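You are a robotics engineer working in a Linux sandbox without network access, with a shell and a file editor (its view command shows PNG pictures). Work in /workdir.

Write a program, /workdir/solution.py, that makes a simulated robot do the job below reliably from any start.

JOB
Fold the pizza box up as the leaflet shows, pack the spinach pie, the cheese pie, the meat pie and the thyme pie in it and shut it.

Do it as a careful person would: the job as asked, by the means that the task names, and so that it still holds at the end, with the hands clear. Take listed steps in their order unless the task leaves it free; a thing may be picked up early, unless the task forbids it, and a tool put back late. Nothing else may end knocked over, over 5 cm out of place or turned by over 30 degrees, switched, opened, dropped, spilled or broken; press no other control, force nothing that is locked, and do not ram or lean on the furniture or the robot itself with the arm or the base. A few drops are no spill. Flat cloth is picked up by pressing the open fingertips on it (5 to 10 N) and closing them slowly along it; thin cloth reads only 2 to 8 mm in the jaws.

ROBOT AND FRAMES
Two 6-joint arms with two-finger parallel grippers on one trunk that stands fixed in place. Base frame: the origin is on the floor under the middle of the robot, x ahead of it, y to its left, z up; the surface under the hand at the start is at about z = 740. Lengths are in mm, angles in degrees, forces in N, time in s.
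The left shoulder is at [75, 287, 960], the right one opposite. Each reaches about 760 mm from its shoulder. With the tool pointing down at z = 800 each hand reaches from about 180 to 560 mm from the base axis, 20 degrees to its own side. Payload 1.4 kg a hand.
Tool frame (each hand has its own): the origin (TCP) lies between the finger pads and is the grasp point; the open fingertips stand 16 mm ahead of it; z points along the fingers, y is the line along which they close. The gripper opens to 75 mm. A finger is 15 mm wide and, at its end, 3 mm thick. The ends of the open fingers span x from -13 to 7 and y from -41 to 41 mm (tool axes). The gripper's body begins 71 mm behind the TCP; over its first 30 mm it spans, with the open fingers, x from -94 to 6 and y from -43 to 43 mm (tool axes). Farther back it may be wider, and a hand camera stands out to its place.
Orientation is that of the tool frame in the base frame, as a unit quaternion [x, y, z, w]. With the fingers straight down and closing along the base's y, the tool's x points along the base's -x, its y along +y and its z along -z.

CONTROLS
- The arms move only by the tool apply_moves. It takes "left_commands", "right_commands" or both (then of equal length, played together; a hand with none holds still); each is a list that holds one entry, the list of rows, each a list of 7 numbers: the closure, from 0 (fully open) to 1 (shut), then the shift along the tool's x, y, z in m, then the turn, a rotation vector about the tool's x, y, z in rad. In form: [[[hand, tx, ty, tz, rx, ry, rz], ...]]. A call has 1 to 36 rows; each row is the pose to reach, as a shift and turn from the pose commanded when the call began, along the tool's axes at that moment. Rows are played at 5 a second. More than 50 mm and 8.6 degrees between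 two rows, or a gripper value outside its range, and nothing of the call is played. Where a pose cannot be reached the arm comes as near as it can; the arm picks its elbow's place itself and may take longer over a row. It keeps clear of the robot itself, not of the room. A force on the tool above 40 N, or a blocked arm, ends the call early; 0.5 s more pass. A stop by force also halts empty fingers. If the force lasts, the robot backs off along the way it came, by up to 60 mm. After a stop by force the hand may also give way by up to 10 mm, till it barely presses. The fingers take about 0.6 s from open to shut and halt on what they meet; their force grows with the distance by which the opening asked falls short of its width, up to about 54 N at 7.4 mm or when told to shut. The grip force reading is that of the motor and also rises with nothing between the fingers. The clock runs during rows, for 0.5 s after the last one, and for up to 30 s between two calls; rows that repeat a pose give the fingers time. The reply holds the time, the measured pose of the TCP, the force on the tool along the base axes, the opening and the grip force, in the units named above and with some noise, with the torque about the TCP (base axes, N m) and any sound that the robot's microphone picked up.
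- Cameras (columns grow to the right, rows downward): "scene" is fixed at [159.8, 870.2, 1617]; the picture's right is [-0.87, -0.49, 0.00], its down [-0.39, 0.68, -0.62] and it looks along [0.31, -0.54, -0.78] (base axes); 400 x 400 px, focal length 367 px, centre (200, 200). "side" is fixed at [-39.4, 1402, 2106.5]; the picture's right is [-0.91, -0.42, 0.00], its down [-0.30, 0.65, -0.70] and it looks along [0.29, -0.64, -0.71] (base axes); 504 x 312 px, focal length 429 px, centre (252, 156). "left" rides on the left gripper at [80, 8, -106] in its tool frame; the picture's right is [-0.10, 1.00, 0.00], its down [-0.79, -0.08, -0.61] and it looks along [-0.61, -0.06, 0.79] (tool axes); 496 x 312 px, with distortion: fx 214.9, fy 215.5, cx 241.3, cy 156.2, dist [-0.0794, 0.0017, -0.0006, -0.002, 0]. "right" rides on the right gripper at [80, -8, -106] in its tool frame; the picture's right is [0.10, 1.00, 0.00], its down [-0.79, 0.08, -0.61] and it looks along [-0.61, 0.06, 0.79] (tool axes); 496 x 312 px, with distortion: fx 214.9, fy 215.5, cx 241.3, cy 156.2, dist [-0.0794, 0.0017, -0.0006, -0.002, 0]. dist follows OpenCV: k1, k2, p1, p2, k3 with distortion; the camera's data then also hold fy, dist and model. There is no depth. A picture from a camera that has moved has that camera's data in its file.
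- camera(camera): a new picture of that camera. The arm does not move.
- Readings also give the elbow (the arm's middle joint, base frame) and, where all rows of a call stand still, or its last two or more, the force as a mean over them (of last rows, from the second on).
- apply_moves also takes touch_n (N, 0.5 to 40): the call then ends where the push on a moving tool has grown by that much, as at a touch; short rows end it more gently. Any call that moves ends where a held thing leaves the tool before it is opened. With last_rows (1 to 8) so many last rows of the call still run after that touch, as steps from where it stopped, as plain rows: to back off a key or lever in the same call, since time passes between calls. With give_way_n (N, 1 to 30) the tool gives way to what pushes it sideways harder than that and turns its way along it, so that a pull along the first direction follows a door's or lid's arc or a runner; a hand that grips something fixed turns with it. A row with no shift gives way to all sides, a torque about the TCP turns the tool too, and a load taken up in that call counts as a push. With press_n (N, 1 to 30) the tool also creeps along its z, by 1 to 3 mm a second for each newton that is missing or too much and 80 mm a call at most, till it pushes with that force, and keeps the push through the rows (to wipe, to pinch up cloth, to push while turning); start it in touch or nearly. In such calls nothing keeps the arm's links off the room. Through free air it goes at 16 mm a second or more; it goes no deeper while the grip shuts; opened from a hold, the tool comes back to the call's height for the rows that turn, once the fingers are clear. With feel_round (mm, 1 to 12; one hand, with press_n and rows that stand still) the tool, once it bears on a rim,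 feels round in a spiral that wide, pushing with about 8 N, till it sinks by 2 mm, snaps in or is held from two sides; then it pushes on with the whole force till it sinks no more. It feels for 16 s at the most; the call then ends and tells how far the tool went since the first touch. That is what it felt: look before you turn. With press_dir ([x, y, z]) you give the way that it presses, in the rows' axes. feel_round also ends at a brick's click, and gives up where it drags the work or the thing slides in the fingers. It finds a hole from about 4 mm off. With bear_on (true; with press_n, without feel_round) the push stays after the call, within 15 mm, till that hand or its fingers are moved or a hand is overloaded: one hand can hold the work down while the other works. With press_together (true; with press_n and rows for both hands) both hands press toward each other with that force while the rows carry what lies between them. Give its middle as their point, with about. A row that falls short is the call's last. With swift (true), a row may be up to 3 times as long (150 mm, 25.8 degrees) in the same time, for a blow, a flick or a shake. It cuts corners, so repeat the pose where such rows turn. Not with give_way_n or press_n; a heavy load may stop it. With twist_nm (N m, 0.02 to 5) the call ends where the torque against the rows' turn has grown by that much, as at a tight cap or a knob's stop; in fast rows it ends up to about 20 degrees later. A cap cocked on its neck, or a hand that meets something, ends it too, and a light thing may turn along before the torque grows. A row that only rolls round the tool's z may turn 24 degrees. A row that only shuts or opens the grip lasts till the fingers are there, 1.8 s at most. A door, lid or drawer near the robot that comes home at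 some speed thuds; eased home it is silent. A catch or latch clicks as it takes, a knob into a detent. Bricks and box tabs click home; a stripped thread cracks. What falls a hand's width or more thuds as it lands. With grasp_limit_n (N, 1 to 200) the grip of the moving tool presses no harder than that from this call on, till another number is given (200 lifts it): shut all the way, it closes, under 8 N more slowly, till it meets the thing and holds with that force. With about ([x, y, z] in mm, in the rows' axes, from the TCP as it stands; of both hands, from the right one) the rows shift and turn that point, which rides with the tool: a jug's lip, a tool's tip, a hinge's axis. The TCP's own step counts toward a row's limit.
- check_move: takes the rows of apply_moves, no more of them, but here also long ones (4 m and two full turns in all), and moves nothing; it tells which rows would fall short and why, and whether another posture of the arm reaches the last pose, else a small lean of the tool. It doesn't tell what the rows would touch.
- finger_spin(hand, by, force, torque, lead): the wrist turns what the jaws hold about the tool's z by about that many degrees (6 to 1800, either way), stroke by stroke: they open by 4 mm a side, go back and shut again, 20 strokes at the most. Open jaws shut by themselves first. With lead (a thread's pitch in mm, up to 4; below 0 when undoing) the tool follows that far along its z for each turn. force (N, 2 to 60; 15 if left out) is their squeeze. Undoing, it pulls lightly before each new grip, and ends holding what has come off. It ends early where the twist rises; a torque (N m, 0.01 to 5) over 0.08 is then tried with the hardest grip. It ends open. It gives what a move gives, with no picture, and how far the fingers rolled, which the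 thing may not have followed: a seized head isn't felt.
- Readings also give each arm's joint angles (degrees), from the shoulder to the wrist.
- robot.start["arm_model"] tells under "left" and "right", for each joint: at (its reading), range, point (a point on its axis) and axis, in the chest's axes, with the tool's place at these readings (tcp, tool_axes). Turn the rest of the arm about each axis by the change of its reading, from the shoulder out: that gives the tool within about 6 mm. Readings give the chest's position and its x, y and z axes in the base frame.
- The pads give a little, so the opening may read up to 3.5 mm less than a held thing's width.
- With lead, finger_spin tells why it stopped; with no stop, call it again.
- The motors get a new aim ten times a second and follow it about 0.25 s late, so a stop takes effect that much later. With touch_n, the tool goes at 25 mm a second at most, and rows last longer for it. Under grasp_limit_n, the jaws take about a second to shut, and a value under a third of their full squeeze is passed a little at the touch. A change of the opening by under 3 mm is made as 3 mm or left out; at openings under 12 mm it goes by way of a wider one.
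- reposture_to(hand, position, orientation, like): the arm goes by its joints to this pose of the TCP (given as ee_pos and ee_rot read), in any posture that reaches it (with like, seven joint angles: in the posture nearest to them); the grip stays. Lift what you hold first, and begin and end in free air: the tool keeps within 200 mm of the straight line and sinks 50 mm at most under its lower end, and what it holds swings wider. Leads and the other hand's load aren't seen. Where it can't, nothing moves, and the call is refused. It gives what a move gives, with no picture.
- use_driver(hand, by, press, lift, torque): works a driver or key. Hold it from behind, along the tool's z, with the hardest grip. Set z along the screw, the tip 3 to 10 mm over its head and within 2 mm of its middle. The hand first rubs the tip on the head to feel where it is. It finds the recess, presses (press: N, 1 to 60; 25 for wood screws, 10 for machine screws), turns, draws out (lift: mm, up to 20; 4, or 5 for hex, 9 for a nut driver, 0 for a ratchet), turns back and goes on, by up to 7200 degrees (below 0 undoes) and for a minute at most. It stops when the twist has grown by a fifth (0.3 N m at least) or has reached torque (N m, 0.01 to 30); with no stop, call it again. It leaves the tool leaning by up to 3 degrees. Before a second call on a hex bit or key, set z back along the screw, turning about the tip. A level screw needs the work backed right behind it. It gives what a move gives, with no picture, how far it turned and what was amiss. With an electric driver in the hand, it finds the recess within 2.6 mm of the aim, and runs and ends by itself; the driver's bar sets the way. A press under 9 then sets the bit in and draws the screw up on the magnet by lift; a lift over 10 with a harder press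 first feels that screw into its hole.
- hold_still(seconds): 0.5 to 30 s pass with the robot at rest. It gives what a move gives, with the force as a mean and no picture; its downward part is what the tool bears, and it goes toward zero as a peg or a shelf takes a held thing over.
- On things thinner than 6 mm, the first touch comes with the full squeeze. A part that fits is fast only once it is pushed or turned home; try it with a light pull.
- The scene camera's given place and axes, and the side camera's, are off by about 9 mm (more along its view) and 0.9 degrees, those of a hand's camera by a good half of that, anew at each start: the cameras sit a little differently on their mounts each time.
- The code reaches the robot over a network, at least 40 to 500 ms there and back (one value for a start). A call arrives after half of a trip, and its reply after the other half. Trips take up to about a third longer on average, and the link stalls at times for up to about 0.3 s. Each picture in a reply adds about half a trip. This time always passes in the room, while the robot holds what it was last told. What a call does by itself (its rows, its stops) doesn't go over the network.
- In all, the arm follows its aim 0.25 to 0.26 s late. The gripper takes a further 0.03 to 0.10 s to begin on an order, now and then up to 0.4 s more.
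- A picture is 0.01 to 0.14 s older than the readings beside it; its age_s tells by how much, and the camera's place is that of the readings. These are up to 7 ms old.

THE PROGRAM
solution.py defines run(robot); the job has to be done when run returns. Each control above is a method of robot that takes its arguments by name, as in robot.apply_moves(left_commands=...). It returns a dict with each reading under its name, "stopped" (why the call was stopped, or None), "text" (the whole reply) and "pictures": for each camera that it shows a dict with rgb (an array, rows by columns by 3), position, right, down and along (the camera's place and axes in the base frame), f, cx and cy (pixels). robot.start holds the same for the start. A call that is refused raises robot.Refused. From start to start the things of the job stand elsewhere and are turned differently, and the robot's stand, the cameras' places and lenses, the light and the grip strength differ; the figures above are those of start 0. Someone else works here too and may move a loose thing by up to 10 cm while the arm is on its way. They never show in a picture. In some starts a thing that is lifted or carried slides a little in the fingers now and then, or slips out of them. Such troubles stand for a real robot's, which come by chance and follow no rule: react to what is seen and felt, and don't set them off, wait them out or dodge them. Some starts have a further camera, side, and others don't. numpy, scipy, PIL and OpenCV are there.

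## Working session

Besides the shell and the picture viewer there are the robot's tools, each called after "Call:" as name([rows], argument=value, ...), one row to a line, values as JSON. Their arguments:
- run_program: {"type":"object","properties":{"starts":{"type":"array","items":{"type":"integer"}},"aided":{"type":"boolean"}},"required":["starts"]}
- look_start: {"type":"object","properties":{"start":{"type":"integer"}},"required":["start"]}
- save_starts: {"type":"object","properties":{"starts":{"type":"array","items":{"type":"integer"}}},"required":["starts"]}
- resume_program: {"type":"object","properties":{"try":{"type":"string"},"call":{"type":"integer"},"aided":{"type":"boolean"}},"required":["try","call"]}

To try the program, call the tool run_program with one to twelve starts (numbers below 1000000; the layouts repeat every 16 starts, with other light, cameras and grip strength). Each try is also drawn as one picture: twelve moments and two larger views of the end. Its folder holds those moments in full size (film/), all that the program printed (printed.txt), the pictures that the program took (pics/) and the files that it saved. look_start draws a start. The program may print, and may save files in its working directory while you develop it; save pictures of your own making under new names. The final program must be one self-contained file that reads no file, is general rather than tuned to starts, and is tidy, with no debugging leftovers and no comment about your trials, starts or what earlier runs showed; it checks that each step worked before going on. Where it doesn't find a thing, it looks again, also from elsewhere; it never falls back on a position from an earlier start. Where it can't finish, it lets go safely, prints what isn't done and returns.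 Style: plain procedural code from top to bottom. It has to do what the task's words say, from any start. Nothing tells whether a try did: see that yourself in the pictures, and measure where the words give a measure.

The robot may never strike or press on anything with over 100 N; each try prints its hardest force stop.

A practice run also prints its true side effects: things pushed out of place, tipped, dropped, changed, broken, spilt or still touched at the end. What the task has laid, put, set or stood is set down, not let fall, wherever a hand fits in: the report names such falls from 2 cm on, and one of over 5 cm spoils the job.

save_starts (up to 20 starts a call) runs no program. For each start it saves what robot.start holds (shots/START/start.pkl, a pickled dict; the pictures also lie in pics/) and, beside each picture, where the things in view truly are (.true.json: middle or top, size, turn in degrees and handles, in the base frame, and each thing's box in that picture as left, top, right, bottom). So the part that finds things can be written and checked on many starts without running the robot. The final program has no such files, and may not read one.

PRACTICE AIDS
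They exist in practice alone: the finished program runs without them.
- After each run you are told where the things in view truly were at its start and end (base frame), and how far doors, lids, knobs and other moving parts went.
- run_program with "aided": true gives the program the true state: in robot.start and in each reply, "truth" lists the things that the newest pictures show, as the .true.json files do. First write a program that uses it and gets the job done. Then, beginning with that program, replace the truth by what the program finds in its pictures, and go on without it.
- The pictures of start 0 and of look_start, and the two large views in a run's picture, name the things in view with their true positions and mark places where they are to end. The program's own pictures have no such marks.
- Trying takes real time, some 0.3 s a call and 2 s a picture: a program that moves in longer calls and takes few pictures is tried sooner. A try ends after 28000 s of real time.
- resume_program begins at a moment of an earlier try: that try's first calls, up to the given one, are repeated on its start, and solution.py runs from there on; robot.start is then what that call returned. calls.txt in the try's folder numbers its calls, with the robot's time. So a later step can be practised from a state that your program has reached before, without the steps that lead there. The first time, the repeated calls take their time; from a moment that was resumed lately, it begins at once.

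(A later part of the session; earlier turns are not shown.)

```bash
cd /workdir && ls && wc -l src/*.py && cat mk.sh d.sh m1.py && cat src/00_head.py src/10_arm.py
```

```text
bak
boxm.py
core.py
d.sh
dry.py
e1.py
e10.py
e11.py
e12.py
e13.py
e14.py
e15.py
e16.py
e17.py
e18.py
e19.py
e2.py
e20.py
e21.py
e22.py
e23.py
e24.py
e25.py
e3.py
e4.py
e5.py
e6.py
e7.py
e8.py
e9.py
ecommon.py
empty.py
h0.py
h1.py
kin.py
lib0.py
m.py
m1.py
mk.sh
mv.py
pics
res5.pkl
runs
shots
solution.py
src
start0
t.py
t_p0.py
t_p1.py
t_p2.py
t_p3.py
t_p4.py
t_p5.py
t_p6.py
t_reach.py
t_scan.py
t_scan2.py
v
    55 src/00_head.py
    74 src/10_arm.py
    98 src/20_box.py
   367 src/30_see.py
   259 src/40_move.py
   709 src/50_steps.py
   296 src/60_pies.py
   133 src/70_job.py
    96 src/80_dev.py
  2087 total
#!/bin/bash
# usage: mk.sh main-file  -> solution.py with the dev aids
cd /workdir; cat src/[0-7]*.py src/80_dev.py "$1" > solution.py; cat src/[0-7]*.py src/80_dev.py > core.py
#!/bin/bash
# dry-run all layouts
cd /workdir; export OMP_NUM_THREADS=1 OPENBLAS_NUM_THREADS=1
(python3 dry.py 0 1 2 3 4 5 6 7 "$@" > /tmp/a.txt 2>&1 &  python3 dry.py 8 9 10 11 12 13 14 15 "$@" > /tmp/b.txt 2>&1; wait); cat /tmp/a.txt /tmp/b.txt | grep -v '^tray'
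import traceback,time
FIRST,LAST,TRIES=0,99,2
def run(robot):
    job=spy_begin(robot) if FIRST==0 or 'DRY' in globals() else resumed(robot)
    try:
        for k,(words,step) in enumerate(STEPS):
            if (k<FIRST and 'DRY' not in globals()) or k>LAST: continue
            for attempt in range(TRIES):
                try: step(job); break
                except (Failed,robot.Refused) as e:
                    print("FAILED",words,str(e)[:150],[(f.name) for f in traceback.extract_tb(e.__traceback__)][1:])
                    if 'DRY' in globals(): return
                    keep(job,'failed'); back_off(job); TELL(job,'backed off')
            else: return
            if k>1: TELL(job,words)
            keep(job,'%d t=%.0f'%(k,job.reading['time']))
    finally: dump()
"""Folds a pizza box from its flat blank, packs four pies into it and shuts it."""
import re
from types import SimpleNamespace

import cv2
import numpy as np
from scipy.spatial.transform import Rotation

TABLE = 740.0
HANDS = ("left", "right")
UP = np.array([0.0, 0.0, 1.0])


class Failed(Exception):
    """A step could not be done."""


# ---------------------------------------------------------------- small geometry

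def turn(axis, degrees):
    x, y, z = axis
    c, s = np.cos(np.radians(degrees)), np.sin(np.radians(degrees))
    k = 1 - c
    return np.array([[c + x * x * k, x * y * k - z * s, x * z * k + y * s],
                     [y * x * k + z * s, c + y * y * k, y * z * k - x * s],
                     [z * x * k - y * s, z * y * k + x * s, c + z * z * k]])


def from_vector(degrees):
    size = np.linalg.norm(degrees)
    return turn(np.asarray(degrees) / size, size) if size > 1e-9 else np.eye(3)


def to_vector(R):
    return np.degrees(Rotation.from_matrix(R).as_rotvec())


def unit(v):
    v = np.asarray(v, float)
    return v / (np.linalg.norm(v, axis=-1, keepdims=True) + 1e-12)


def cross(a, b):
    return np.stack([a[..., 1] * b[..., 2] - a[..., 2] * b[..., 1],
                     a[..., 2] * b[..., 0] - a[..., 0] * b[..., 2],
                     a[..., 0] * b[..., 1] - a[..., 1] * b[..., 0]], -1)


def tool_axes(z, y):
    """The tool's axes with the fingers along z, closing as nearly along y as may be."""
    z = unit(z)
    x = unit(cross(np.asarray(y, float), z))
    return np.array([x, cross(z, x), z]).T


# ---------------------------------------------------------------- the arms

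JOINTS = [0, 1, 3, 4, 5, 6]
LINK_MASS = np.array([1.2, 0.8, 0.45, 0.4, 0.7])
# How an arm differs from its readings: joint offsets, joint scale, sag per N m,
# place and lean of its foot, place and lean of its camera.
OFFSET, SCALE, SAG, FOOT, MOUNT = slice(0, 6), slice(6, 12), slice(12, 16), slice(16, 22), slice(22, 28)
ARM_MEAN = np.r_[np.zeros(12), 0.0, 0.4, 0.6, 0.3, np.zeros(12)]
ARM_SPREAD = np.r_[[2.0] * 3, [3.0] * 3, [1.0] * 6, 0.2, 0.4, 0.6, 0.6, 9, 7, 4, 1, 1.2, 1, 4, 4, 4, 0.5, 0.5, 0.5]
MID_JOINTS = np.array([0, 20, 90, 60, 90, 0])


def make_arm(start, hand):
    model = start["arm_model"][hand]
    chest, axes = np.array(start["chest position"]), np.array(start["chest axes"]).T
    return SimpleNamespace(
        at=np.array(model["at"])[JOINTS], range=np.array(model["range"])[JOINTS],
        points=np.array(model["point"])[JOINTS] @ axes.T + chest,
        axes=unit(np.array(model["axis"])[JOINTS] @ axes.T), tcp=axes @ model["tcp"] + chest,
        R=Rotation.from_matrix(axes @ np.array(model["tool_axes"]).T).as_matrix())


def forward(arm, q):
    """The tool's place and axes, and each joint's place and axis, at these joint angles."""
    R, t = np.eye(3), np.zeros(3)
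    points, axes = np.empty((6, 3)), np.empty((6, 3))
    for i in range(6):
        points[i], axes[i] = R @ arm.points[i] + t, R @ arm.axes[i]
        R = R @ turn(arm.axes[i], q[i] - arm.at[i])
        t = points[i] - R @ arm.points[i]
    return R @ arm.tcp + t, R @ arm.R, points, axes


def weight_torques(p, R, points, axes):
    centres = np.vstack([(points[1:4] + points[2:5]) / 2, points[5], p + R @ [-40, 0, -80]])
    arms = [LINK_MASS[j - 1:] @ (centres[j - 1:] - points[j]) for j in range(1, 5)]
    return 9.81e-3 * (cross(np.array(arms), -UP) * axes[1:5]).sum(1)


def true_forward(arm, errors, q):
    """Where the tool truly is when the joints read q."""
    sag = np.r_[0, errors[SAG] * weight_torques(*forward(arm, q)), 0]
    p, R, points, axes = forward(arm, q + errors[OFFSET] + errors[SCALE] * (q - MID_JOINTS) / 100 + sag)
    lean, foot = from_vector(errors[FOOT][3:]), arm.points[0]
    shift = foot + errors[FOOT][:3] - lean @ foot
    return lean @ p + shift, lean @ R, points @ lean.T + shift, axes @ lean.T


def error_effects(arm, errors, q, point):
    """Shift (mm) and turn (degrees) of a point on the tool for a unit of each of the arm's errors."""
    p, R, points, axes = true_forward(arm, errors, q)
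    joint = np.vstack([np.radians(cross(axes, point - points)).T, axes.T])
    foot = np.eye(6)
    foot[:3, 3:] = np.radians(cross(np.eye(3), point - arm.points[0])).T
    return np.hstack([joint, joint * (q - MID_JOINTS) / 100, joint[:, 1:5] * weight_torques(p, R, points, axes),
                      foot, np.zeros((6, 6))])


def inverse(arm, errors, p, R, q):
    """Joint readings that bring the tool truly to a pose, and how far they fall short of it."""
    for _ in range(40):
        now, axes_now, points, axes = true_forward(arm, errors, q)
        miss = np.r_[p - now, 3.5 * to_vector(R @ axes_now.T)]
        if np.linalg.norm(miss) < 0.1:
            break
        J = np.vstack([np.radians(cross(axes, now - points)).T, 3.5 * axes.T])
        step = np.linalg.solve(J.T @ J + 0.005 * np.eye(6), J.T @ miss)
        moved = np.clip(q + step * min(1, 25 / np.abs(step).max()), arm.range[:, 0] + 1, arm.range[:, 1] - 1)
        if np.abs(moved - q).max() < 0.005:
            break
        q = moved
    return q, np.linalg.norm(miss)
```

```bash
cd /workdir && cat src/20_box.py src/40_move.py
```

```text
# ---------------------------------------------------------------- the blank
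# Flat, in mm from the middle of its bottom: u across it, v along it toward the lid.

HALF_CARD = 1.5


def mirrored(points):
    return [(-u, v) for u, v in points[::-1]]


def symmetric(points):
    return points + mirrored(points)


SIDE = [(96.5, -98.3), (149.7, -98.3), (149.7, 98.3), (96.5, 98.3)]
BACK_EAR = [(98.8, 98.3), (147.9, 98.3), (147.9, 137.5), (138.3, 159), (98.8, 159)]
FRONT_EAR = [(u, -v) for u, v in BACK_EAR[::-1]]
WING = [(91.9, 163), (103, 167.6), (116.6, 180.4), (126.6, 195.6), (135, 212.6), (135, 326), (91.9, 341.6)]
INNER = [(36, -213.5), (38, -216.5), (68, -216.5), (70, -213.5), (90.6, -213.5), (93.4, -161.5)]
# Each panel: what it hangs on, a point of its crease, the crease's axis, its outline.
PANELS = {
    "bottom": (None, None, None, symmetric([(96.5, -101.6), (96.5, 101.6)])),
    "far side": ("bottom", (96.5, 0), (0, -1), SIDE),
    "near side": ("bottom", (-96.5, 0), (0, 1), mirrored(SIDE)),
    "far front ear": ("far side", (123, -98.3), (-1, 0), FRONT_EAR),
    "near front ear": ("near side", (-123, -98.3), (-1, 0), mirrored(FRONT_EAR)),
    "far back ear": ("far side", (123, 98.3), (1, 0), BACK_EAR),
    "near back ear": ("near side", (-123, 98.3), (1, 0), mirrored(BACK_EAR)),
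    "front": ("bottom", (0, -101.6), (-1, 0), symmetric([(96, -154.8), (96, -101.6)])),
    "top": ("front", (0, -154.8), (-1, 0), symmetric([(93.4, -161.5), (93.4, -154.8)])),
    "inner": ("top", (0, -161.5), (-1, 0), symmetric(INNER)),
    "back": ("bottom", (0, 101.6), (1, 0), symmetric([(95.5, 101.6), (95.5, 154.6)])),
    "lid": ("back", (0, 154.6), (1, 0), symmetric([(91.9, 154.6), (91.9, 348.2)])),
    "far wing": ("lid", (91.9, 270), (0, -1), WING),
    "near wing": ("lid", (-91.9, 270), (0, 1), mirrored(WING)),
    "flap": ("lid", (0, 348.2), (1, 0), symmetric([(85.7, 348.2), (74.4, 392.5)])),
}
NAMES = list(PANELS)
OUTLINES = [np.array(panel[3], float) for panel in PANELS.values()]
# The box's state: x, y and heading of its bottom, then the angle of each crease.
CREASE = {name: 2 + k for k, name in enumerate(NAMES) if k}


def hangs_on(name, other):
    return name is not None and (name == other or hangs_on(PANELS[name][0], other))


CARRIES = np.array([[hangs_on(name, other) for other in NAMES[1:]] for name in NAMES], float)


def panel_frames(box):
    """For each panel the turn and shift that take it from the flat blank to its place."""
    R, t = np.empty((len(NAMES), 3, 3)), np.empty((len(NAMES), 3))
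    R[0], t[0] = turn(UP, box[2]), (box[0], box[1], TABLE + HALF_CARD)
    for name, index in CREASE.items():
        parent, point, axis, _ = PANELS[name]
        k, j, point = index - 2, NAMES.index(parent), np.array([*point, 0.0])
        R[k] = R[j] @ turn((*axis, 0), box[index])
        t[k] = t[j] + R[j] @ point - R[k] @ point
    return R, t


def placed(frames, panel, local):
    return np.einsum("nij,nj->ni", frames[0][panel], local) + frames[1][panel]


def within(outline, points):
    a, b = outline[:, None], np.roll(outline, -1, 0)[:, None]
    spans = (a[..., 1] > points[:, 1]) != (b[..., 1] > points[:, 1])
    x = a[..., 0] + (points[:, 1] - a[..., 1]) * (b[..., 0] - a[..., 0]) / (b[..., 1] - a[..., 1] + 1e-12)
    return (spans & (points[:, 0] < x)).sum(0) % 2 == 1


def first_card(frames, eye, points):
    """On each ray from the eye through a point: how far (1 at the point) the first card lies, and which."""
    nearest, which = np.full(len(points), np.inf), np.full(len(points), -1)
    for k, outline in enumerate(OUTLINES):
        origin, rays = (eye - frames[1][k]) @ frames[0][k], (points - eye) @ frames[0][k]
        for face in (-HALF_CARD, HALF_CARD):
            far = (face - origin[2]) / (rays[:, 2] + 1e-12)
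            met = (far > 0) & (far < nearest) & within(outline, origin[:2] + far[:, None] * rays[:, :2])
            nearest[met], which[met] = far[met], k
    return nearest, which


def edge_points(spacing):
    rows = []
    for k, outline in enumerate(OUTLINES):
        for a, b in zip(outline, np.roll(outline, -1, 0)):
            count = int(np.linalg.norm(b - a) / spacing)
            rows += [(k, *(a + (b - a) * (i + 0.5) / count), 0, *unit(b - a), 0) for i in range(count)]
    rows = np.array(rows)
    return rows[:, 0].astype(int), rows[:, 1:4], rows[:, 4:7]


EDGE_PANEL, EDGE_POINT, EDGE_WAY = edge_points(5.0)


# ---------------------------------------------------------------- moving
# Poses are true ones; the estimate of the arm's errors turns them into commands.

TIP = np.array([2.0, 0.0, 16.0])
STIFFNESS = np.array([160.0, 80.0, 80.0, 12.0, 10.5, 11.0])
TRUNK = (np.array([-150.0, -430.0, 800.0]), np.array([152.0, 430.0, 850.0]))
TRAY_BLOCK = np.array([87.0, 97.0, 24.0])


def begin(robot):
    start = robot.start
    job = SimpleNamespace(robot=robot, arm={hand: make_arm(start, hand) for hand in HANDS},
                          q={}, aim={}, told={}, grip={}, clicks=0, tray=None, tray_home=None, tray_slid=False, packed={})
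    job.x = np.r_[np.zeros(17), ARM_MEAN, ARM_MEAN, np.zeros(12)]
    job.P = np.diag(np.r_[30, 30, 4, [0.2] * 14, ARM_SPREAD, ARM_SPREAD, FIXED_SPREAD, FIXED_SPREAD] ** 2)
    note(job, start)
    for hand in HANDS:
        resume(job, hand)
        job.grip[hand] = start[hand + "_opening"]
    return job


def note(job, reply):
    job.reading = reply
    for hand in HANDS:
        q = np.array(reply[hand + "_joint angles"])[JOINTS]
        p, R, points, axes = forward(job.arm[hand], q)
        J = np.radians(cross(axes, p - points)).T
        job.q[hand] = q + J.T @ np.linalg.solve(J @ J.T + 4 * np.eye(3), reply[hand + "_ee_pos"] - p)


def resume(job, hand):
    """Takes the pose that the arm has for the one commanded, as at the start or after a stop."""
    job.aim[hand] = job.q[hand].copy()
    job.told[hand] = forward(job.arm[hand], job.q[hand])[:2]


def pose(job, hand):
    return true_forward(job.arm[hand], job.x[PART[hand]], job.q[hand])[:2]


def aimed_pose(job, hand):
    return true_forward(job.arm[hand], job.x[PART[hand]], job.aim[hand])[:2]


def opening_of(job, hand):
    return job.reading[hand + "_opening"]


def force_on(job, hand):
    return np.array(job.reading.get(hand + "_mean force", job.reading[hand + "_wrist_force"]))


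def solve(job, hand, p, R, q=None):
    """The joint readings for a pose, or None if it is out of reach."""
    q, miss = inverse(job.arm[hand], job.x[PART[hand]], p, R, job.aim[hand] if q is None else q)
    return q if miss < 1 else None


def hand_points(opening):
    """Points on the hand behind its fingertips, in tool axes."""
    points = [(x, y, z) for x in (6, -44, -94) for y in (-43, 0, 43) for z in (-71, -101)]
    points += [(x, side * (opening / 2 + out), -60) for side in (-1, 1) for x, out in ((6, 20), (-35, 15), (-72, 8))]
    points += [(92, y, z) for y in (-22, 22) for z in (-92, -122)] + [(45, 0, -112)]
    points += [(-44 + 40 * np.cos(a), 40 * np.sin(a), z) for a in np.arange(6) * np.pi / 3 for z in (-140, -190)]
    return np.array(points)


def from_block(points, low, high):
    return np.linalg.norm(np.maximum(np.maximum(low - points, points - high), 0), axis=-1).min()


def from_capsule(points, a, b, radius):
    share = np.clip((points - a) @ (b - a) / ((b - a) @ (b - a)), 0, 1)
    return np.linalg.norm(points - a - share[:, None] * (b - a), axis=1).min() - radius


def from_card(frames, points):
    return min(from_block((points - t) @ R, (*outline.min(0), -HALF_CARD), (*outline.max(0), HALF_CARD))
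               for R, t, outline in zip(*frames, OUTLINES))


def from_tray(place, points):
    return from_block((points - (*place[:2], TABLE)) @ turn(UP, place[2]), -TRAY_BLOCK, TRAY_BLOCK)


def clearance(job, hand, q, opening, frames, tips=False):
    """The room (mm) left between a hand and the robot, the table, the tray and the box."""
    p, R, joints, _ = true_forward(job.arm[hand], job.x[PART[hand]], q)
    points = hand_points(opening)
    if tips:
        points = np.vstack([points, [(x, y * opening / 2, z) for x, z in ((2, 16), (-25, -15)) for y in (-1, 1)]])
    points = points @ R.T + p
    other = HANDS[hand == "left"]
    room = [from_block(points, *TRUNK) - 25, from_block(joints[3:5], *TRUNK) - 70, points[:, 2].min() - TABLE - 8,
            from_capsule(points, joints[0] - 70 * UP, joints[1], 70), from_capsule(points, joints[1], joints[2], 55),
            from_card(frames, points) - 6]
    room += [from_capsule(points, a, b, radius + 12) for a, b, radius in arm_capsules(job, other, job.q[other])]
    if job.tray is not None:
        room.append(from_tray(job.tray, points) - 8)
    return min(room)


def ease(job, hand, poses):
    """How much room and joint travel is left over a list of (place, axes, opening); below 0 it can't be done."""
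    q, least, limits, frames = MID_JOINTS * 1.0, np.inf, job.arm[hand].range, panel_frames(job.x[BOX])
    for p, R, opening in poses:
        q = solve(job, hand, p, R, q)
        if q is None:
            return -np.inf
        travel_left = min((q - limits[:, 0]).min() - 3, (limits[:, 1] - q).min() - 3, (q[2] - 25) / 2)
        least = min(least, 2 * travel_left, clearance(job, hand, q, opening, frames))
        if least < 0:
            break
    return least


def choose(job, hand, styles, poses_of, enough=20):
    """The first of the styles whose poses leave enough room, else the roomiest that can be done, else None."""
    best, most = None, 0
    for style in styles:
        room = ease(job, hand, poses_of(style))
        if room >= enough:
            return style
        if room >= most:
            best, most = style, room
    return best


def downward(job, hand, point, lean, roll):
    """Tool axes with the fingers leaning out from the arm's foot toward a point, rolled about their length."""
    away = point - job.arm[hand].points[0]
    return turn(UP, np.degrees(np.arctan2(away[1], away[0]))) @ turn((0, 1, 0), -lean) @ turn(UP, roll) \
        @ np.diag([-1.0, 1.0, -1.0])


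def play(job, hand, steps, sliding=False, **options):
    """Plays a list of (joint readings, opening) as rows. Gives why it was stopped, or None.
    With sliding, card is meant to slide between the jaws, and the rows go on after a stop for that."""
    steps = list(steps)
    while steps:
        (p0, R0), rows = job.told[hand], []
        for q, opening in steps[:36]:
            p, R = forward(job.arm[hand], q)[:2]
            rows.append([float(np.clip(1 - opening / 75, 0, 1)), *((p - p0) @ R0 / 1000).tolist(),
                         *np.radians(to_vector(R0.T @ R)).tolist()])
            if np.linalg.norm(rows[-1][4:]) > 2.5:
                break
        commands = {hand + "_commands": [rows]}
        verdict = job.robot.check_move(**commands)["text"]
        if "fall short" in verdict:
            raise Failed(verdict)
        reply = job.robot.apply_moves(**commands, **options)
        note(job, reply)
        job.clicks += sum(line.count("click") for line in reply["text"].splitlines() if line.startswith("heard"))
        job.told[hand], job.aim[hand], job.grip[hand] = (p, R), q, opening
        done = len(rows)
        if reply["stopped"]:
            for each in HANDS:
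                resume(job, each)
            row = re.search(r"row (\d+).*left the tool", reply["stopped"])
            if not (sliding and row):
                return reply["stopped"]
            done = min(int(row[1]), done) - 1
            steps[done:done + 1] = [(q, steps[done][1]) for q in joint_steps(job.arm[hand], job.aim[hand], steps[done][0])]
        steps = steps[done:]
    return None


def follow(job, hand, way, speed=10.0, spin=4.0, rest=1, **options):
    """Goes along straight lines through the poses of way, each (place, axes, opening)."""
    q, (p0, R0), steps = job.aim[hand], aimed_pose(job, hand), []
    for p, R, opening in way:
        swing = to_vector(R @ R0.T)
        count = int(max(np.linalg.norm(p - p0) / speed, np.linalg.norm(swing) / spin)) + 1
        for share in np.arange(1, count + 1) / count:
            q = solve(job, hand, p0 + share * (p - p0), from_vector(share * swing) @ R0, q)
            if q is None:
                raise Failed("a pose is out of the %s arm's reach" % hand)
            steps.append((q, opening))
        p0, R0 = p, R
    return play(job, hand, steps + steps[-1:] * rest, **options)


def joint_steps(arm, q0, q):
    poses = [forward(arm, q0 + share * (q - q0))[:2] for share in np.linspace(0, 1, 11)]
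    pace = max(max(np.linalg.norm(b[0] - a[0]) / 38, np.linalg.norm(to_vector(b[1] @ a[1].T)) / 7.5)
               for a, b in zip(poses, poses[1:]))
    count = int(10 * pace) + 1
    return [q0 + (q - q0) * (i + 1) / count for i in range(count)]


def travel(job, hand, p, R, opening):
    """Goes by the joints through free air, as high and as far out as it must."""
    if np.abs(job.aim[hand] - job.q[hand]).max() > 2:
        resume(job, hand)
    q0, q = job.aim[hand], solve(job, hand, p, R, MID_JOINTS * 1.0)
    if q is None:
        raise Failed("a pose is out of the %s arm's reach" % hand)
    frames, wide = panel_frames(job.x[BOX]), max(opening, job.grip[hand])
    needed = min(15, *(clearance(job, hand, end, wide, frames, True) - 3 for end in (q0, q)))
    paths = []
    for rise, out in ((0, 0), (6, 0), (12, 0), (4, 15), (20, 0), (12, 15), (8, 30), (30, 0), (20, 30), (42, 0)):
        lift = np.array([0, 0.6 * out - rise, -out, 0.6 * rise + 0.4 * out, 0, 0])
        stops = np.clip([q0, q0 + lift, q + lift, q] if rise else [q0, q], *(job.arm[hand].range + (1, -1)).T)
        path = [step for a, b in zip(stops, stops[1:]) for step in joint_steps(job.arm[hand], a, b)]
        paths.append((min(clearance(job, hand, step, wide, frames, True) for step in path), path))
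        if paths[-1][0] >= needed:
            break
    room, path = max(paths, key=lambda option: option[0])
    if room < min(needed, 0) - 5:
        raise Failed("the %s hand has no free way" % hand)
    if play(job, hand, [(step, opening) for step in path + path[-1:] * 2]):
        raise Failed("the %s hand was stopped on its way" % hand)


def bearing(job, hand, p, R, force, point):
    """The pose to command so that the soft arm rests at (p, R) and pushes with this force at the point."""
    q = solve(job, hand, p, R)
    if q is None:
        raise Failed("a pose is out of the %s arm's reach" % hand)
    arm, errors = job.arm[hand], job.x[PART[hand]]
    points, axes = true_forward(arm, errors, q)[2:]
    give = np.degrees(cross(axes, point - points) @ force / 1000 / STIFFNESS)
    return true_forward(arm, errors, q + give * min(1, 21 / (np.abs(give).max() + 1e-9)))[:2]


def pressing(job, hand, p, R, newtons, point):
    """As bearing, for a push down that spares the soft wrist as far as friction allows."""
    line = point - (p + R @ (-44, 0, -190))
    slant = line[:2] / -line[2]
    slant *= min(1, 0.2 / (np.linalg.norm(slant) + 1e-9))
    return bearing(job, hand, p, R, newtons * np.r_[slant, -1], point)


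def settle(job, hand, p, R, opening, tries=2, within=1.0):
    """Takes out what the joints' friction leaves between the tool and a pose."""
    for _ in range(tries):
        now, axes = pose(job, hand)
        if np.linalg.norm(now - p) < within and np.linalg.norm(to_vector(R @ axes.T)) < 0.6 * within:
            break
        aim, aim_axes = aimed_pose(job, hand)
        follow(job, hand, [(aim + p - now, R @ axes.T @ aim_axes, opening)])


def nudge(job, hand, step, **options):
    """Shifts the commanded pose slowly, keeping whatever it makes up for."""
    p, R = aimed_pose(job, hand)
    return follow(job, hand, [(p + step, R, job.grip[hand])], speed=4, **options)


def move_jaws(job, hand, opening, rest, **options):
    return follow(job, hand, [(*aimed_pose(job, hand), opening)], rest=rest, **options)


def look(job, *cameras):
    return [make_view(job, camera, job.robot.camera(camera=camera)["pictures"][camera]) for camera in cameras]
```

```bash
cd /workdir && sed -n 1,380p src/50_steps.py
```

```text
# ---------------------------------------------------------------- finding the box

def heading(job):
    return turn(UP, job.x[2])


def at(job, u, v, height):
    return heading(job) @ (u, v, 0) + (job.x[0], job.x[1], TABLE + height)


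def supposing(job, views, changes):
    """A fit of the views with some numbers of the box's state set anew, each given as (index, spread, value)."""
    trial = SimpleNamespace(**{**vars(job), "x": job.x.copy(), "P": job.P.copy()})
    for change in changes:
        loosen(trial, *change)
    x, P, counts = fit_views(trial, views)
    met, shown = counts.sum(0)
    return SimpleNamespace(x=x, P=P, share=met / max(shown, 1), merit=2 * met - shown - 5 * bool(changes))


def observe(job, *cameras, guesses=()):
    """Updates the estimate from new pictures, trying guesses at creases too. Tells if the box lay elsewhere."""
    views, before = look(job, *cameras), job.x[:3].copy()
    fits = [supposing(job, views, changes) for changes in [[], *guesses]]
    if max(fit.share for fit in fits) < 0.7:
        views += look(job, *(camera for camera in ("scene", "side") if camera in job.robot.start["pictures"] and camera not in cameras))
        fits = [supposing(job, views, changes) for changes in [[], *guesses]]
        for place, score in [find_box(job, view) for view in views]:
            if score > 0.3:
                fits += [supposing(job, views, [*zip(range(3), (15, 15, 3), place), *changes]) for changes in [[], *guesses]]
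    best = max(fits, key=lambda fit: fit.merit)
    LOGP('   fit', cameras, ' '.join('%.2f/%d' % (fit.share, fit.merit) for fit in fits), when=len(fits) > 1 + len(guesses) or best is not fits[0])
    job.x, job.P, job.share = best.x, best.P, best.share
    return np.linalg.norm((job.x[:3] - before) * (1, 1, 3)) > 30


def recheck(job, hand):
    """Looks once more from where a hand is about to start its work."""
    unsettle(job, 1.5, 0.3)
    if observe(job, hand):
        raise Failed("the box has moved")


def unsettle(job, shift, swing):
    """Lets the box's place be less sure, as after it has been touched."""
    for index, spread in enumerate((shift, shift, swing)):
        loosen(job, index, spread)


def view_from(job, hand, target, distance, roll=0, least_lean=0):
    """Brings a hand to where its camera sees the target in the free half of its picture."""
    def poses_of(style):
        R = downward(job, hand, target, *style[:2])
        return [(target - R @ (style[2] * unit([-0.28, 0, 0.96]) + (80, 0, -106)), R, 75)]

    styles = [(lean, roll * share, distance + extra) for extra in (0, 60) for share in (1, 0.6, 0)
              for lean in range(least_lean, 61, 10)]
    style = choose(job, hand, styles, poses_of, 25)
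    if style is None:
        return False
    travel(job, hand, *poses_of(style)[0])
    return True


def facing(job, hand):
    """The quarter turn from the box's u axis that a hand's camera faces most nearly."""
    x = aimed_pose(job, hand)[1][:, 0] @ heading(job)
    return 90 * round(np.degrees(np.arctan2(-x[1], -x[0])) / 90)


def survey(job, v, way=None, distance=250, hand="left", guesses=()):
    """Looks at the box around a point of its middle line, facing this many degrees from its u axis."""
    target = at(job, 0, v, 0)
    away = target - job.arm[hand].points[0]
    roll = job.x[2] + (facing(job, hand) if way is None else way) - np.degrees(np.arctan2(away[1], away[0]))
    view_from(job, hand, target, distance, (roll + 180) % 360 - 180)
    observe(job, hand, "scene", guesses=guesses)


def park(job, hand):
    view_from(job, hand, np.array([400.0, 430.0 if hand == "left" else -400.0, TABLE]), 350)


def calibrate(job, hand, sights):
    for u, v, distance, roll, lean in sights:
        if view_from(job, hand, at(job, u, v, 0), distance, roll, lean):
            learn_mount(job, look(job, hand)[0])
            observe(job, hand)


def felt_height(job, hand, local, height):
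    """Learns from a point of the hand that rests on something at this height over the table."""
    p, R = pose(job, hand)
    point, row = p + R @ local, np.zeros(len(job.x))
    row[PART[hand]] = error_effects(job.arm[hand], job.x[PART[hand]], job.q[hand], point)[2]
    miss = TABLE + height - point[2]
    if abs(miss) < 8:
        measure(job, row, miss, 0.8)


# ---------------------------------------------------------------- raising a flap that lies flat

WIDTH = {"near side": 53.2, "far side": 53.2, "near wing": 43.1, "far wing": 43.1, "flap": 44.3}
SIDE_PLACES, WING_PLACES = (0, -30, 30, -60, 60, -84, 84), (0, -40, 40)
PLACES = {"near side": SIDE_PLACES, "far side": SIDE_PLACES, "near wing": WING_PLACES, "far wing": WING_PLACES,
          "flap": (0, -30, 30, -58, 58)}


def hinge(job, name, along):
    """A point on a crease, and the level direction from there out over its flap."""
    parent, point, axis, _ = PANELS[name]
    R, t = (part[NAMES.index(parent)] for part in panel_frames(job.x[BOX]))
    axis = np.array([*axis, 0.0])
    return R @ ((*point, 0) + along * axis) + t, unit(cross(UP, R @ axis))


def rising(out, degrees):
    return out * np.cos(np.radians(degrees)) + UP * np.sin(np.radians(degrees))


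def jaws(out, side, tilt, inner_tip, opening):
    """The pose with one fingertip at a point and the other further out, the hand tilted inward."""
    R = tool_axes(rising(out, tilt - 90), side * rising(out, tilt))
    return inner_tip + rising(out, tilt) * opening / 2 - R @ TIP, R


def flap_site(job, name, tilts, last_pose):
    """Where along a flap, which way round and how far tilted the left hand can work on it, or None."""
    def site_of(style):
        crease, out = hinge(job, name, style[0])
        return SimpleNamespace(hand="left", name=name, along=style[0], side=style[1], tilt=style[2],
                               crease=crease, out=out, extra=0.0)

    def poses_of(style):
        site = site_of(style)
        tip, wide, last = last_pose(site)
        return [(*jaws(site.out, site.side, 0, tip + 70 * UP, wide), wide),
                (*jaws(site.out, site.side, -3, tip, wide), wide), last]

    for tilt in tilts:
        style = choose(job, "left", [(along, side, tilt) for along in PLACES[name] for side in (1, -1)], poses_of)
        if style:
            return site_of(style)
    return None


def pinning_site(job, name, tilts, inset, gap):
    def last_pose(site):
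        tip = site.crease - inset * site.out
        wide = min(75, inset + 8 + WIDTH[name] * np.cos(np.radians(job.x[CREASE[name]])))
        return tip, wide, (*jaws(site.out, site.side, site.tilt, tip, gap), gap)

    return flap_site(job, name, tilts, last_pose)


def clamping_site(job, name, tilts):
    def last_pose(site):
        wide = WIDTH[name] * np.cos(np.radians(job.x[CREASE[name]])) + 18
        return site.crease - 12 * site.out, wide, (*fork_pose(site, grip_depth(job, name), 92 + site.tilt, 2 + site.tilt), 3)

    return flap_site(job, name, tilts, last_pose)


def straddle(job, site, spare, wide):
    """Sets one fingertip a little beyond a flap's edge and the other on the card inside its crease."""
    hand, name = site.hand, site.name
    for above in (True, False):
        site.crease, site.out = hinge(job, name, site.along)
        angle = np.radians(job.x[CREASE[name]])
        site.reach = WIDTH[name] * np.cos(angle) + HALF_CARD * np.sin(angle)
        site.tip = site.crease + (site.reach + spare - wide) * site.out + HALF_CARD * UP
        p, R = jaws(site.out, site.side, LEVEL_TILT, site.tip, wide)
        if above:
            travel(job, hand, p + (WIDTH[name] * np.sin(angle) + 45) * UP, R, wide)
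            recheck(job, hand)
    follow(job, hand, [(p + 6 * UP, R, wide)], speed=12, grasp_limit_n=200)
    settle(job, hand, p + 6 * UP, R, wide, within=1.2)
    aim, axes = aimed_pose(job, hand)
    follow(job, hand, [(aim - 11 * UP, axes, wide)], speed=3)
    felt_height(job, hand, TIP, 1.2)


def pinned(job, site, tilt, gap, newtons, slant, share=0.0):
    """The pose to command for the inner fingertip to pin the card down, pushing inward by a share of that."""
    force = -newtons * ((1 + site.extra) * UP + slant * site.out)
    return bearing(job, site.hand, *jaws(site.out, site.side, tilt, site.tip, gap), force, site.tip + share * gap * site.out)


def pin(job, site, tilt, gap, newtons, slant, share, opening):
    """Pins the card down, and makes up for what the push then lacks."""
    follow(job, site.hand, [(*pinned(job, site, tilt, gap, newtons, slant, share), opening)], speed=14, rest=2)
    site.extra = float(np.clip(site.extra + 1 - (force_on(job, site.hand)[2] + 1.5) / newtons, -0.2, 0.3))


def leave(job, site, tilt, gap):
    """Eases off a flap, lets it spring back and rises."""
    hand, out, side = site.hand, site.out, site.side
    follow(job, hand, [(*pinned(job, site, tilt, 75, 6, 0), 75)], speed=14, rest=2)
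    follow(job, hand, [(*jaws(out, side, tilt, site.tip + 5 * UP, 75), 75)], speed=20, spin=6, rest=0)


def pinch_flap(job, site, inset):
    """Pinches a low flap's edge against a fingertip that pins the card, and tilts it up. Tells if it held."""
    hand, start = site.hand, job.x[CREASE[site.name]]
    wide = min(75, WIDTH[site.name] + inset + 10)
    straddle(job, site, 4.5, wide)
    gap = min(wide - 8, site.reach + inset)
    follow(job, hand, [(*pinned(job, site, LEVEL_TILT, wide, 11, 0.33, 0.45), wide)], speed=14, rest=0)
    site.tip = site.crease + (site.reach - gap) * site.out + HALF_CARD * UP
    follow(job, hand, [(*pinned(job, site, LEVEL_TILT, gap, 11, 0.33, 0.45), gap - 1)], rest=4)
    pin(job, site, LEVEL_TILT, gap, 25, 0.2, 0.1, gap - 1)
    follow(job, hand, [(*pinned(job, site, LEVEL_TILT, gap, 25, 0.2, 0.1), 0)], rest=3, grasp_limit_n=20)
    way = [(*pinned(job, site, tilt, gap, np.interp(tilt, (22, 45), (25, 16)), np.interp(tilt, (18, 45), (0.2, -0.3)), -0.2), 0)
           for tilt in np.linspace(0, site.tilt, int(site.tilt / 2.5))]
    stopped = follow(job, hand, way, speed=30, spin=6, rest=15)
    held = not stopped and opening_of(job, hand) > WIDTH[site.name] - 16
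    DEBUG(job, site, 'pinch')
    leave(job, site, site.tilt, gap)
    follow(job, hand, [(*jaws(site.out, site.side, 0, site.tip + 65 * UP, 75), 75)], speed=14, spin=6)
    loosen(job, CREASE[site.name], 6, max(start, 0.65 * (site.tilt + start + inset / 2 - 12) if held else 8))
    unsettle(job, 4, 1.2)
    return held


def fork_pose(site, depth, angle, tilt):
    """The pose whose outer pad has a flap's edge that deep, while the inner fingertip rides on its face."""
    out, width, slant = site.out, WIDTH[site.name], np.radians(angle - tilt)
    gap = min(width * np.cos(slant), depth / np.tan(slant)) + 3 * np.sin(slant)
    edge = site.crease + width * rising(out, angle) + HALF_CARD * np.sin(slant) * rising(out, tilt)
    return jaws(out, site.side, tilt, edge + depth * rising(out, tilt - 90) - gap * rising(out, tilt), gap)


def grip_depth(job, name):
    return min(WIDTH[name] - 28, 22, WIDTH[name] * np.sin(np.radians(job.x[CREASE[name]])) - HALF_CARD)


def press_flap(job, site, radius):
    """Parts the jaws a little round a leaning flap, and presses it right down with the outer fingertip."""
    def pressed(angle, newtons, opening):
        tip = site.crease + radius * rising(site.out, angle) + HALF_CARD * rising(site.out, angle - 90)
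        p, R = jaws(site.out, site.side, site.tilt, tip - opening * rising(site.out, site.tilt), opening)
        return (*bearing(job, site.hand, p, R, -newtons * (UP + 0.3 * site.out), tip), opening)

    first = 90 + site.tilt
    follow(job, site.hand, [(*pressed(first, 7, 3)[:2], 0)], speed=14, rest=1)
    follow(job, site.hand, [pressed(first, 8, 13)], rest=2, sliding=True)
    DEBUG(job, site, 'parted')
    way = [pressed(first + (152 - first) * share, 8 + 4.5 * share, 13) for share in np.linspace(0, 1, 7)]
    follow(job, site.hand, way, speed=14, rest=20, sliding=True)
    DEBUG(job, site, 'pressed')
    follow(job, site.hand, [pressed(first, 6, 13), pressed(first, 2, 13)], speed=14, rest=0, sliding=True)


def stand_flap(job, site):
    """Shuts the jaws on a flap that is part way up, which stands it between them, and tilts it inward."""
    hand = site.hand
    straddle(job, site, 7, min(75, WIDTH[site.name] * np.cos(np.radians(job.x[CREASE[site.name]])) + 18))
    start, depth, bend = job.x[CREASE[site.name]], grip_depth(job, site.name), 87 + site.tilt
    way = [(*fork_pose(site, depth, angle, 0), 0) for angle in np.linspace(start, 90, 20)]
    if start > 30:
        follow(job, hand, [(*way[0][:2], job.grip[hand])], rest=0)
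    follow(job, hand, way[:1], rest=4, grasp_limit_n=22)
    follow(job, hand, way[1:], rest=2)
    held = 0.8 < opening_of(job, hand) < 9
    way = [fork_pose(site, depth, 90 + tilt, tilt) for tilt in np.arange(site.tilt, -1, -3.0)[::-1]]
    if held:
        follow(job, hand, [(p - 3 * UP, R, 0) for p, R in way], speed=14, rest=18, grasp_limit_n=50)
        DEBUG(job, site, 'stand')
        if 36 <= site.tilt < 60:
            press_flap(job, site, WIDTH[site.name] - depth)
            bend = 150
        follow(job, hand, [(p, R, job.grip[hand]) for p, R in way[::-2]], speed=25, spin=6.5, rest=0, sliding=True)
    follow(job, hand, [(*way[0], 55)], rest=3)
    follow(job, hand, [(way[0][0] + 45 * UP, way[0][1], 55)], speed=14)
    loosen(job, CREASE[site.name], 8, max(start, rest_angle(bend)) if held else start)
    unsettle(job, 6, 2)


def rest_angle(bend):
    return 0.6 * bend - 2.8


def raise_flap(job, name, least):
    """Works a flap up stage by stage, till it stays at the least angle or more."""
    middle = PANELS[name][1][1] * 0.8
    for attempt in range(10):
        angle = job.x[CREASE[name]]
        if angle >= least:
            return
        if angle < 19:
            deep = angle < 3.5 and attempt > 0
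            site = pinning_site(job, name, *(((17,), 20, 70) if deep else ((45, 40, 35, 30, 22), 2, WIDTH[name])))
            site and pinch_flap(job, site, 24 if deep else 2)
        elif site := clamping_site(job, name, (62, 48, 42, 37, 30, 22, 12)):
            stand_flap(job, site)
        if not site:
            raise Failed("the %s is out of reach" % name)
        angles = np.clip(job.x[CREASE[name]] + np.array([-30, 30]), 3, 85)
        survey(job, middle, guesses=[[(CREASE[name], 8, angle)] for angle in angles])
        AFTER(job, name)
    raise Failed("the %s does not stay up" % name)


LEVEL_TILT = -2.4


# ---------------------------------------------------------------- moving and holding the box

def room_at(job, place):
    """The room that the box would have there, to the tray and to whatever stands beyond it."""
    points = placed(panel_frames(np.r_[place, job.x[3:17]]), EDGE_PANEL, EDGE_POINT)
    return min(job.far_limit - points[:, 0].max(), from_tray(job.tray, points) - 12)


def best_place(job, wish, least_x):
    """The place nearest to the wish that the box can slide to."""
    now = job.x[:3]
    needed = min(0, room_at(job, now) - 2)
    steps = np.stack(np.meshgrid(np.arange(-120, 121, 12), np.arange(0, 300, 12), (-12, -6, 0, 6, 12)), -1).reshape(-1, 3)
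    for step in sorted(steps, key=lambda step: np.linalg.norm(step * (2, 1, 6))):
        place = wish + step
        if place[0] >= least_x and room_at(job, place) >= 0 and \
                all(room_at(job, now + share * (place - now)) >= needed for share in np.linspace(0.1, 0.9, 9)):
            return place
    return now.copy()


def wall_grip(place, u, v, side, rise):
    B = turn(UP, place[2])
    R = B @ tool_axes(-UP, (side, 0, 0))
    return B @ (u, v, 0) + (place[0], place[1], TABLE + 28 + rise) - R @ TIP, R


def shift_box(job, wish, overhang=85):
    """Slides the box by a standing side wall to the best place near the wish, at most so much nearer than it lay."""
    for _ in range(3):
        goal = best_place(job, np.array(wish, float), job.first_x - overhang)
        if np.linalg.norm((goal - job.x[:3]) * (1, 0.6, 4)) < 22:
            return
        styles = [(name, v, side) for v in (40, 0, 70, -40) for name in ("near side", "far side") for side in (1, -1)
                  if job.x[CREASE[name]] > 45]

        def poses_of(style):
            u = PANELS[style[0]][1][0]
            return [(*wall_grip(place, u, *style[1:], rise), 56) for place in (job.x[:3], goal) for rise in (50, 0)]

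        style = choose(job, "left", styles, poses_of)
        if style is None:
            raise Failed("no wall to slide the box by is in reach")
        name, v, side = style
        u = PANELS[name][1][0]
        top = u + np.sign(u) * 30 * np.cos(np.radians(job.x[CREASE[name]]))
        travel(job, "left", *wall_grip(job.x[:3], top, v, side, 55), 56)
        recheck(job, "left")
        start = job.x[:3].copy()
        follow(job, "left", [(*wall_grip(start, top, v, side, 0), 56)], grasp_limit_n=40)
        follow(job, "left", [(*wall_grip(start, u, v, side, 0), 0)], rest=6)
        if 0.8 < opening_of(job, "left") < 6:
            follow(job, "left", [(*wall_grip(start + share * (goal - start), u, v, side, 4), 0)
                                 for share in np.linspace(0, 1, 9)], speed=8, spin=2)
            settle(job, "left", *wall_grip(goal, u, v, side, 2), 0, within=3)
            for index in range(3):
                loosen(job, index, 0.1, goal[index])
        p, R = aimed_pose(job, "left")
        follow(job, "left", [(p, R, 56)], rest=3)
        follow(job, "left", [(p + 55 * UP, R, 56)], speed=14)
        unsettle(job, 6, 2)
        loosen(job, CREASE[name], 2)
        survey(job, 30)
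        LOGP('shift', style, goal, job.x[:3])


def hold_box(job, hand, spots, way, leans, newtons):
    """Presses the box down with both fingertips of a hand, which point this many degrees from its u axis."""
    ahead = heading(job) @ turn(UP, way)[:, 0]

    def poses_of(style):
        R = tool_axes(rising(ahead, style[1] - 90), style[2] * cross(UP, ahead))
        return [(at(job, *style[0], 3 + rise) - R @ TIP, R, 36) for rise in (70, 0)]
```

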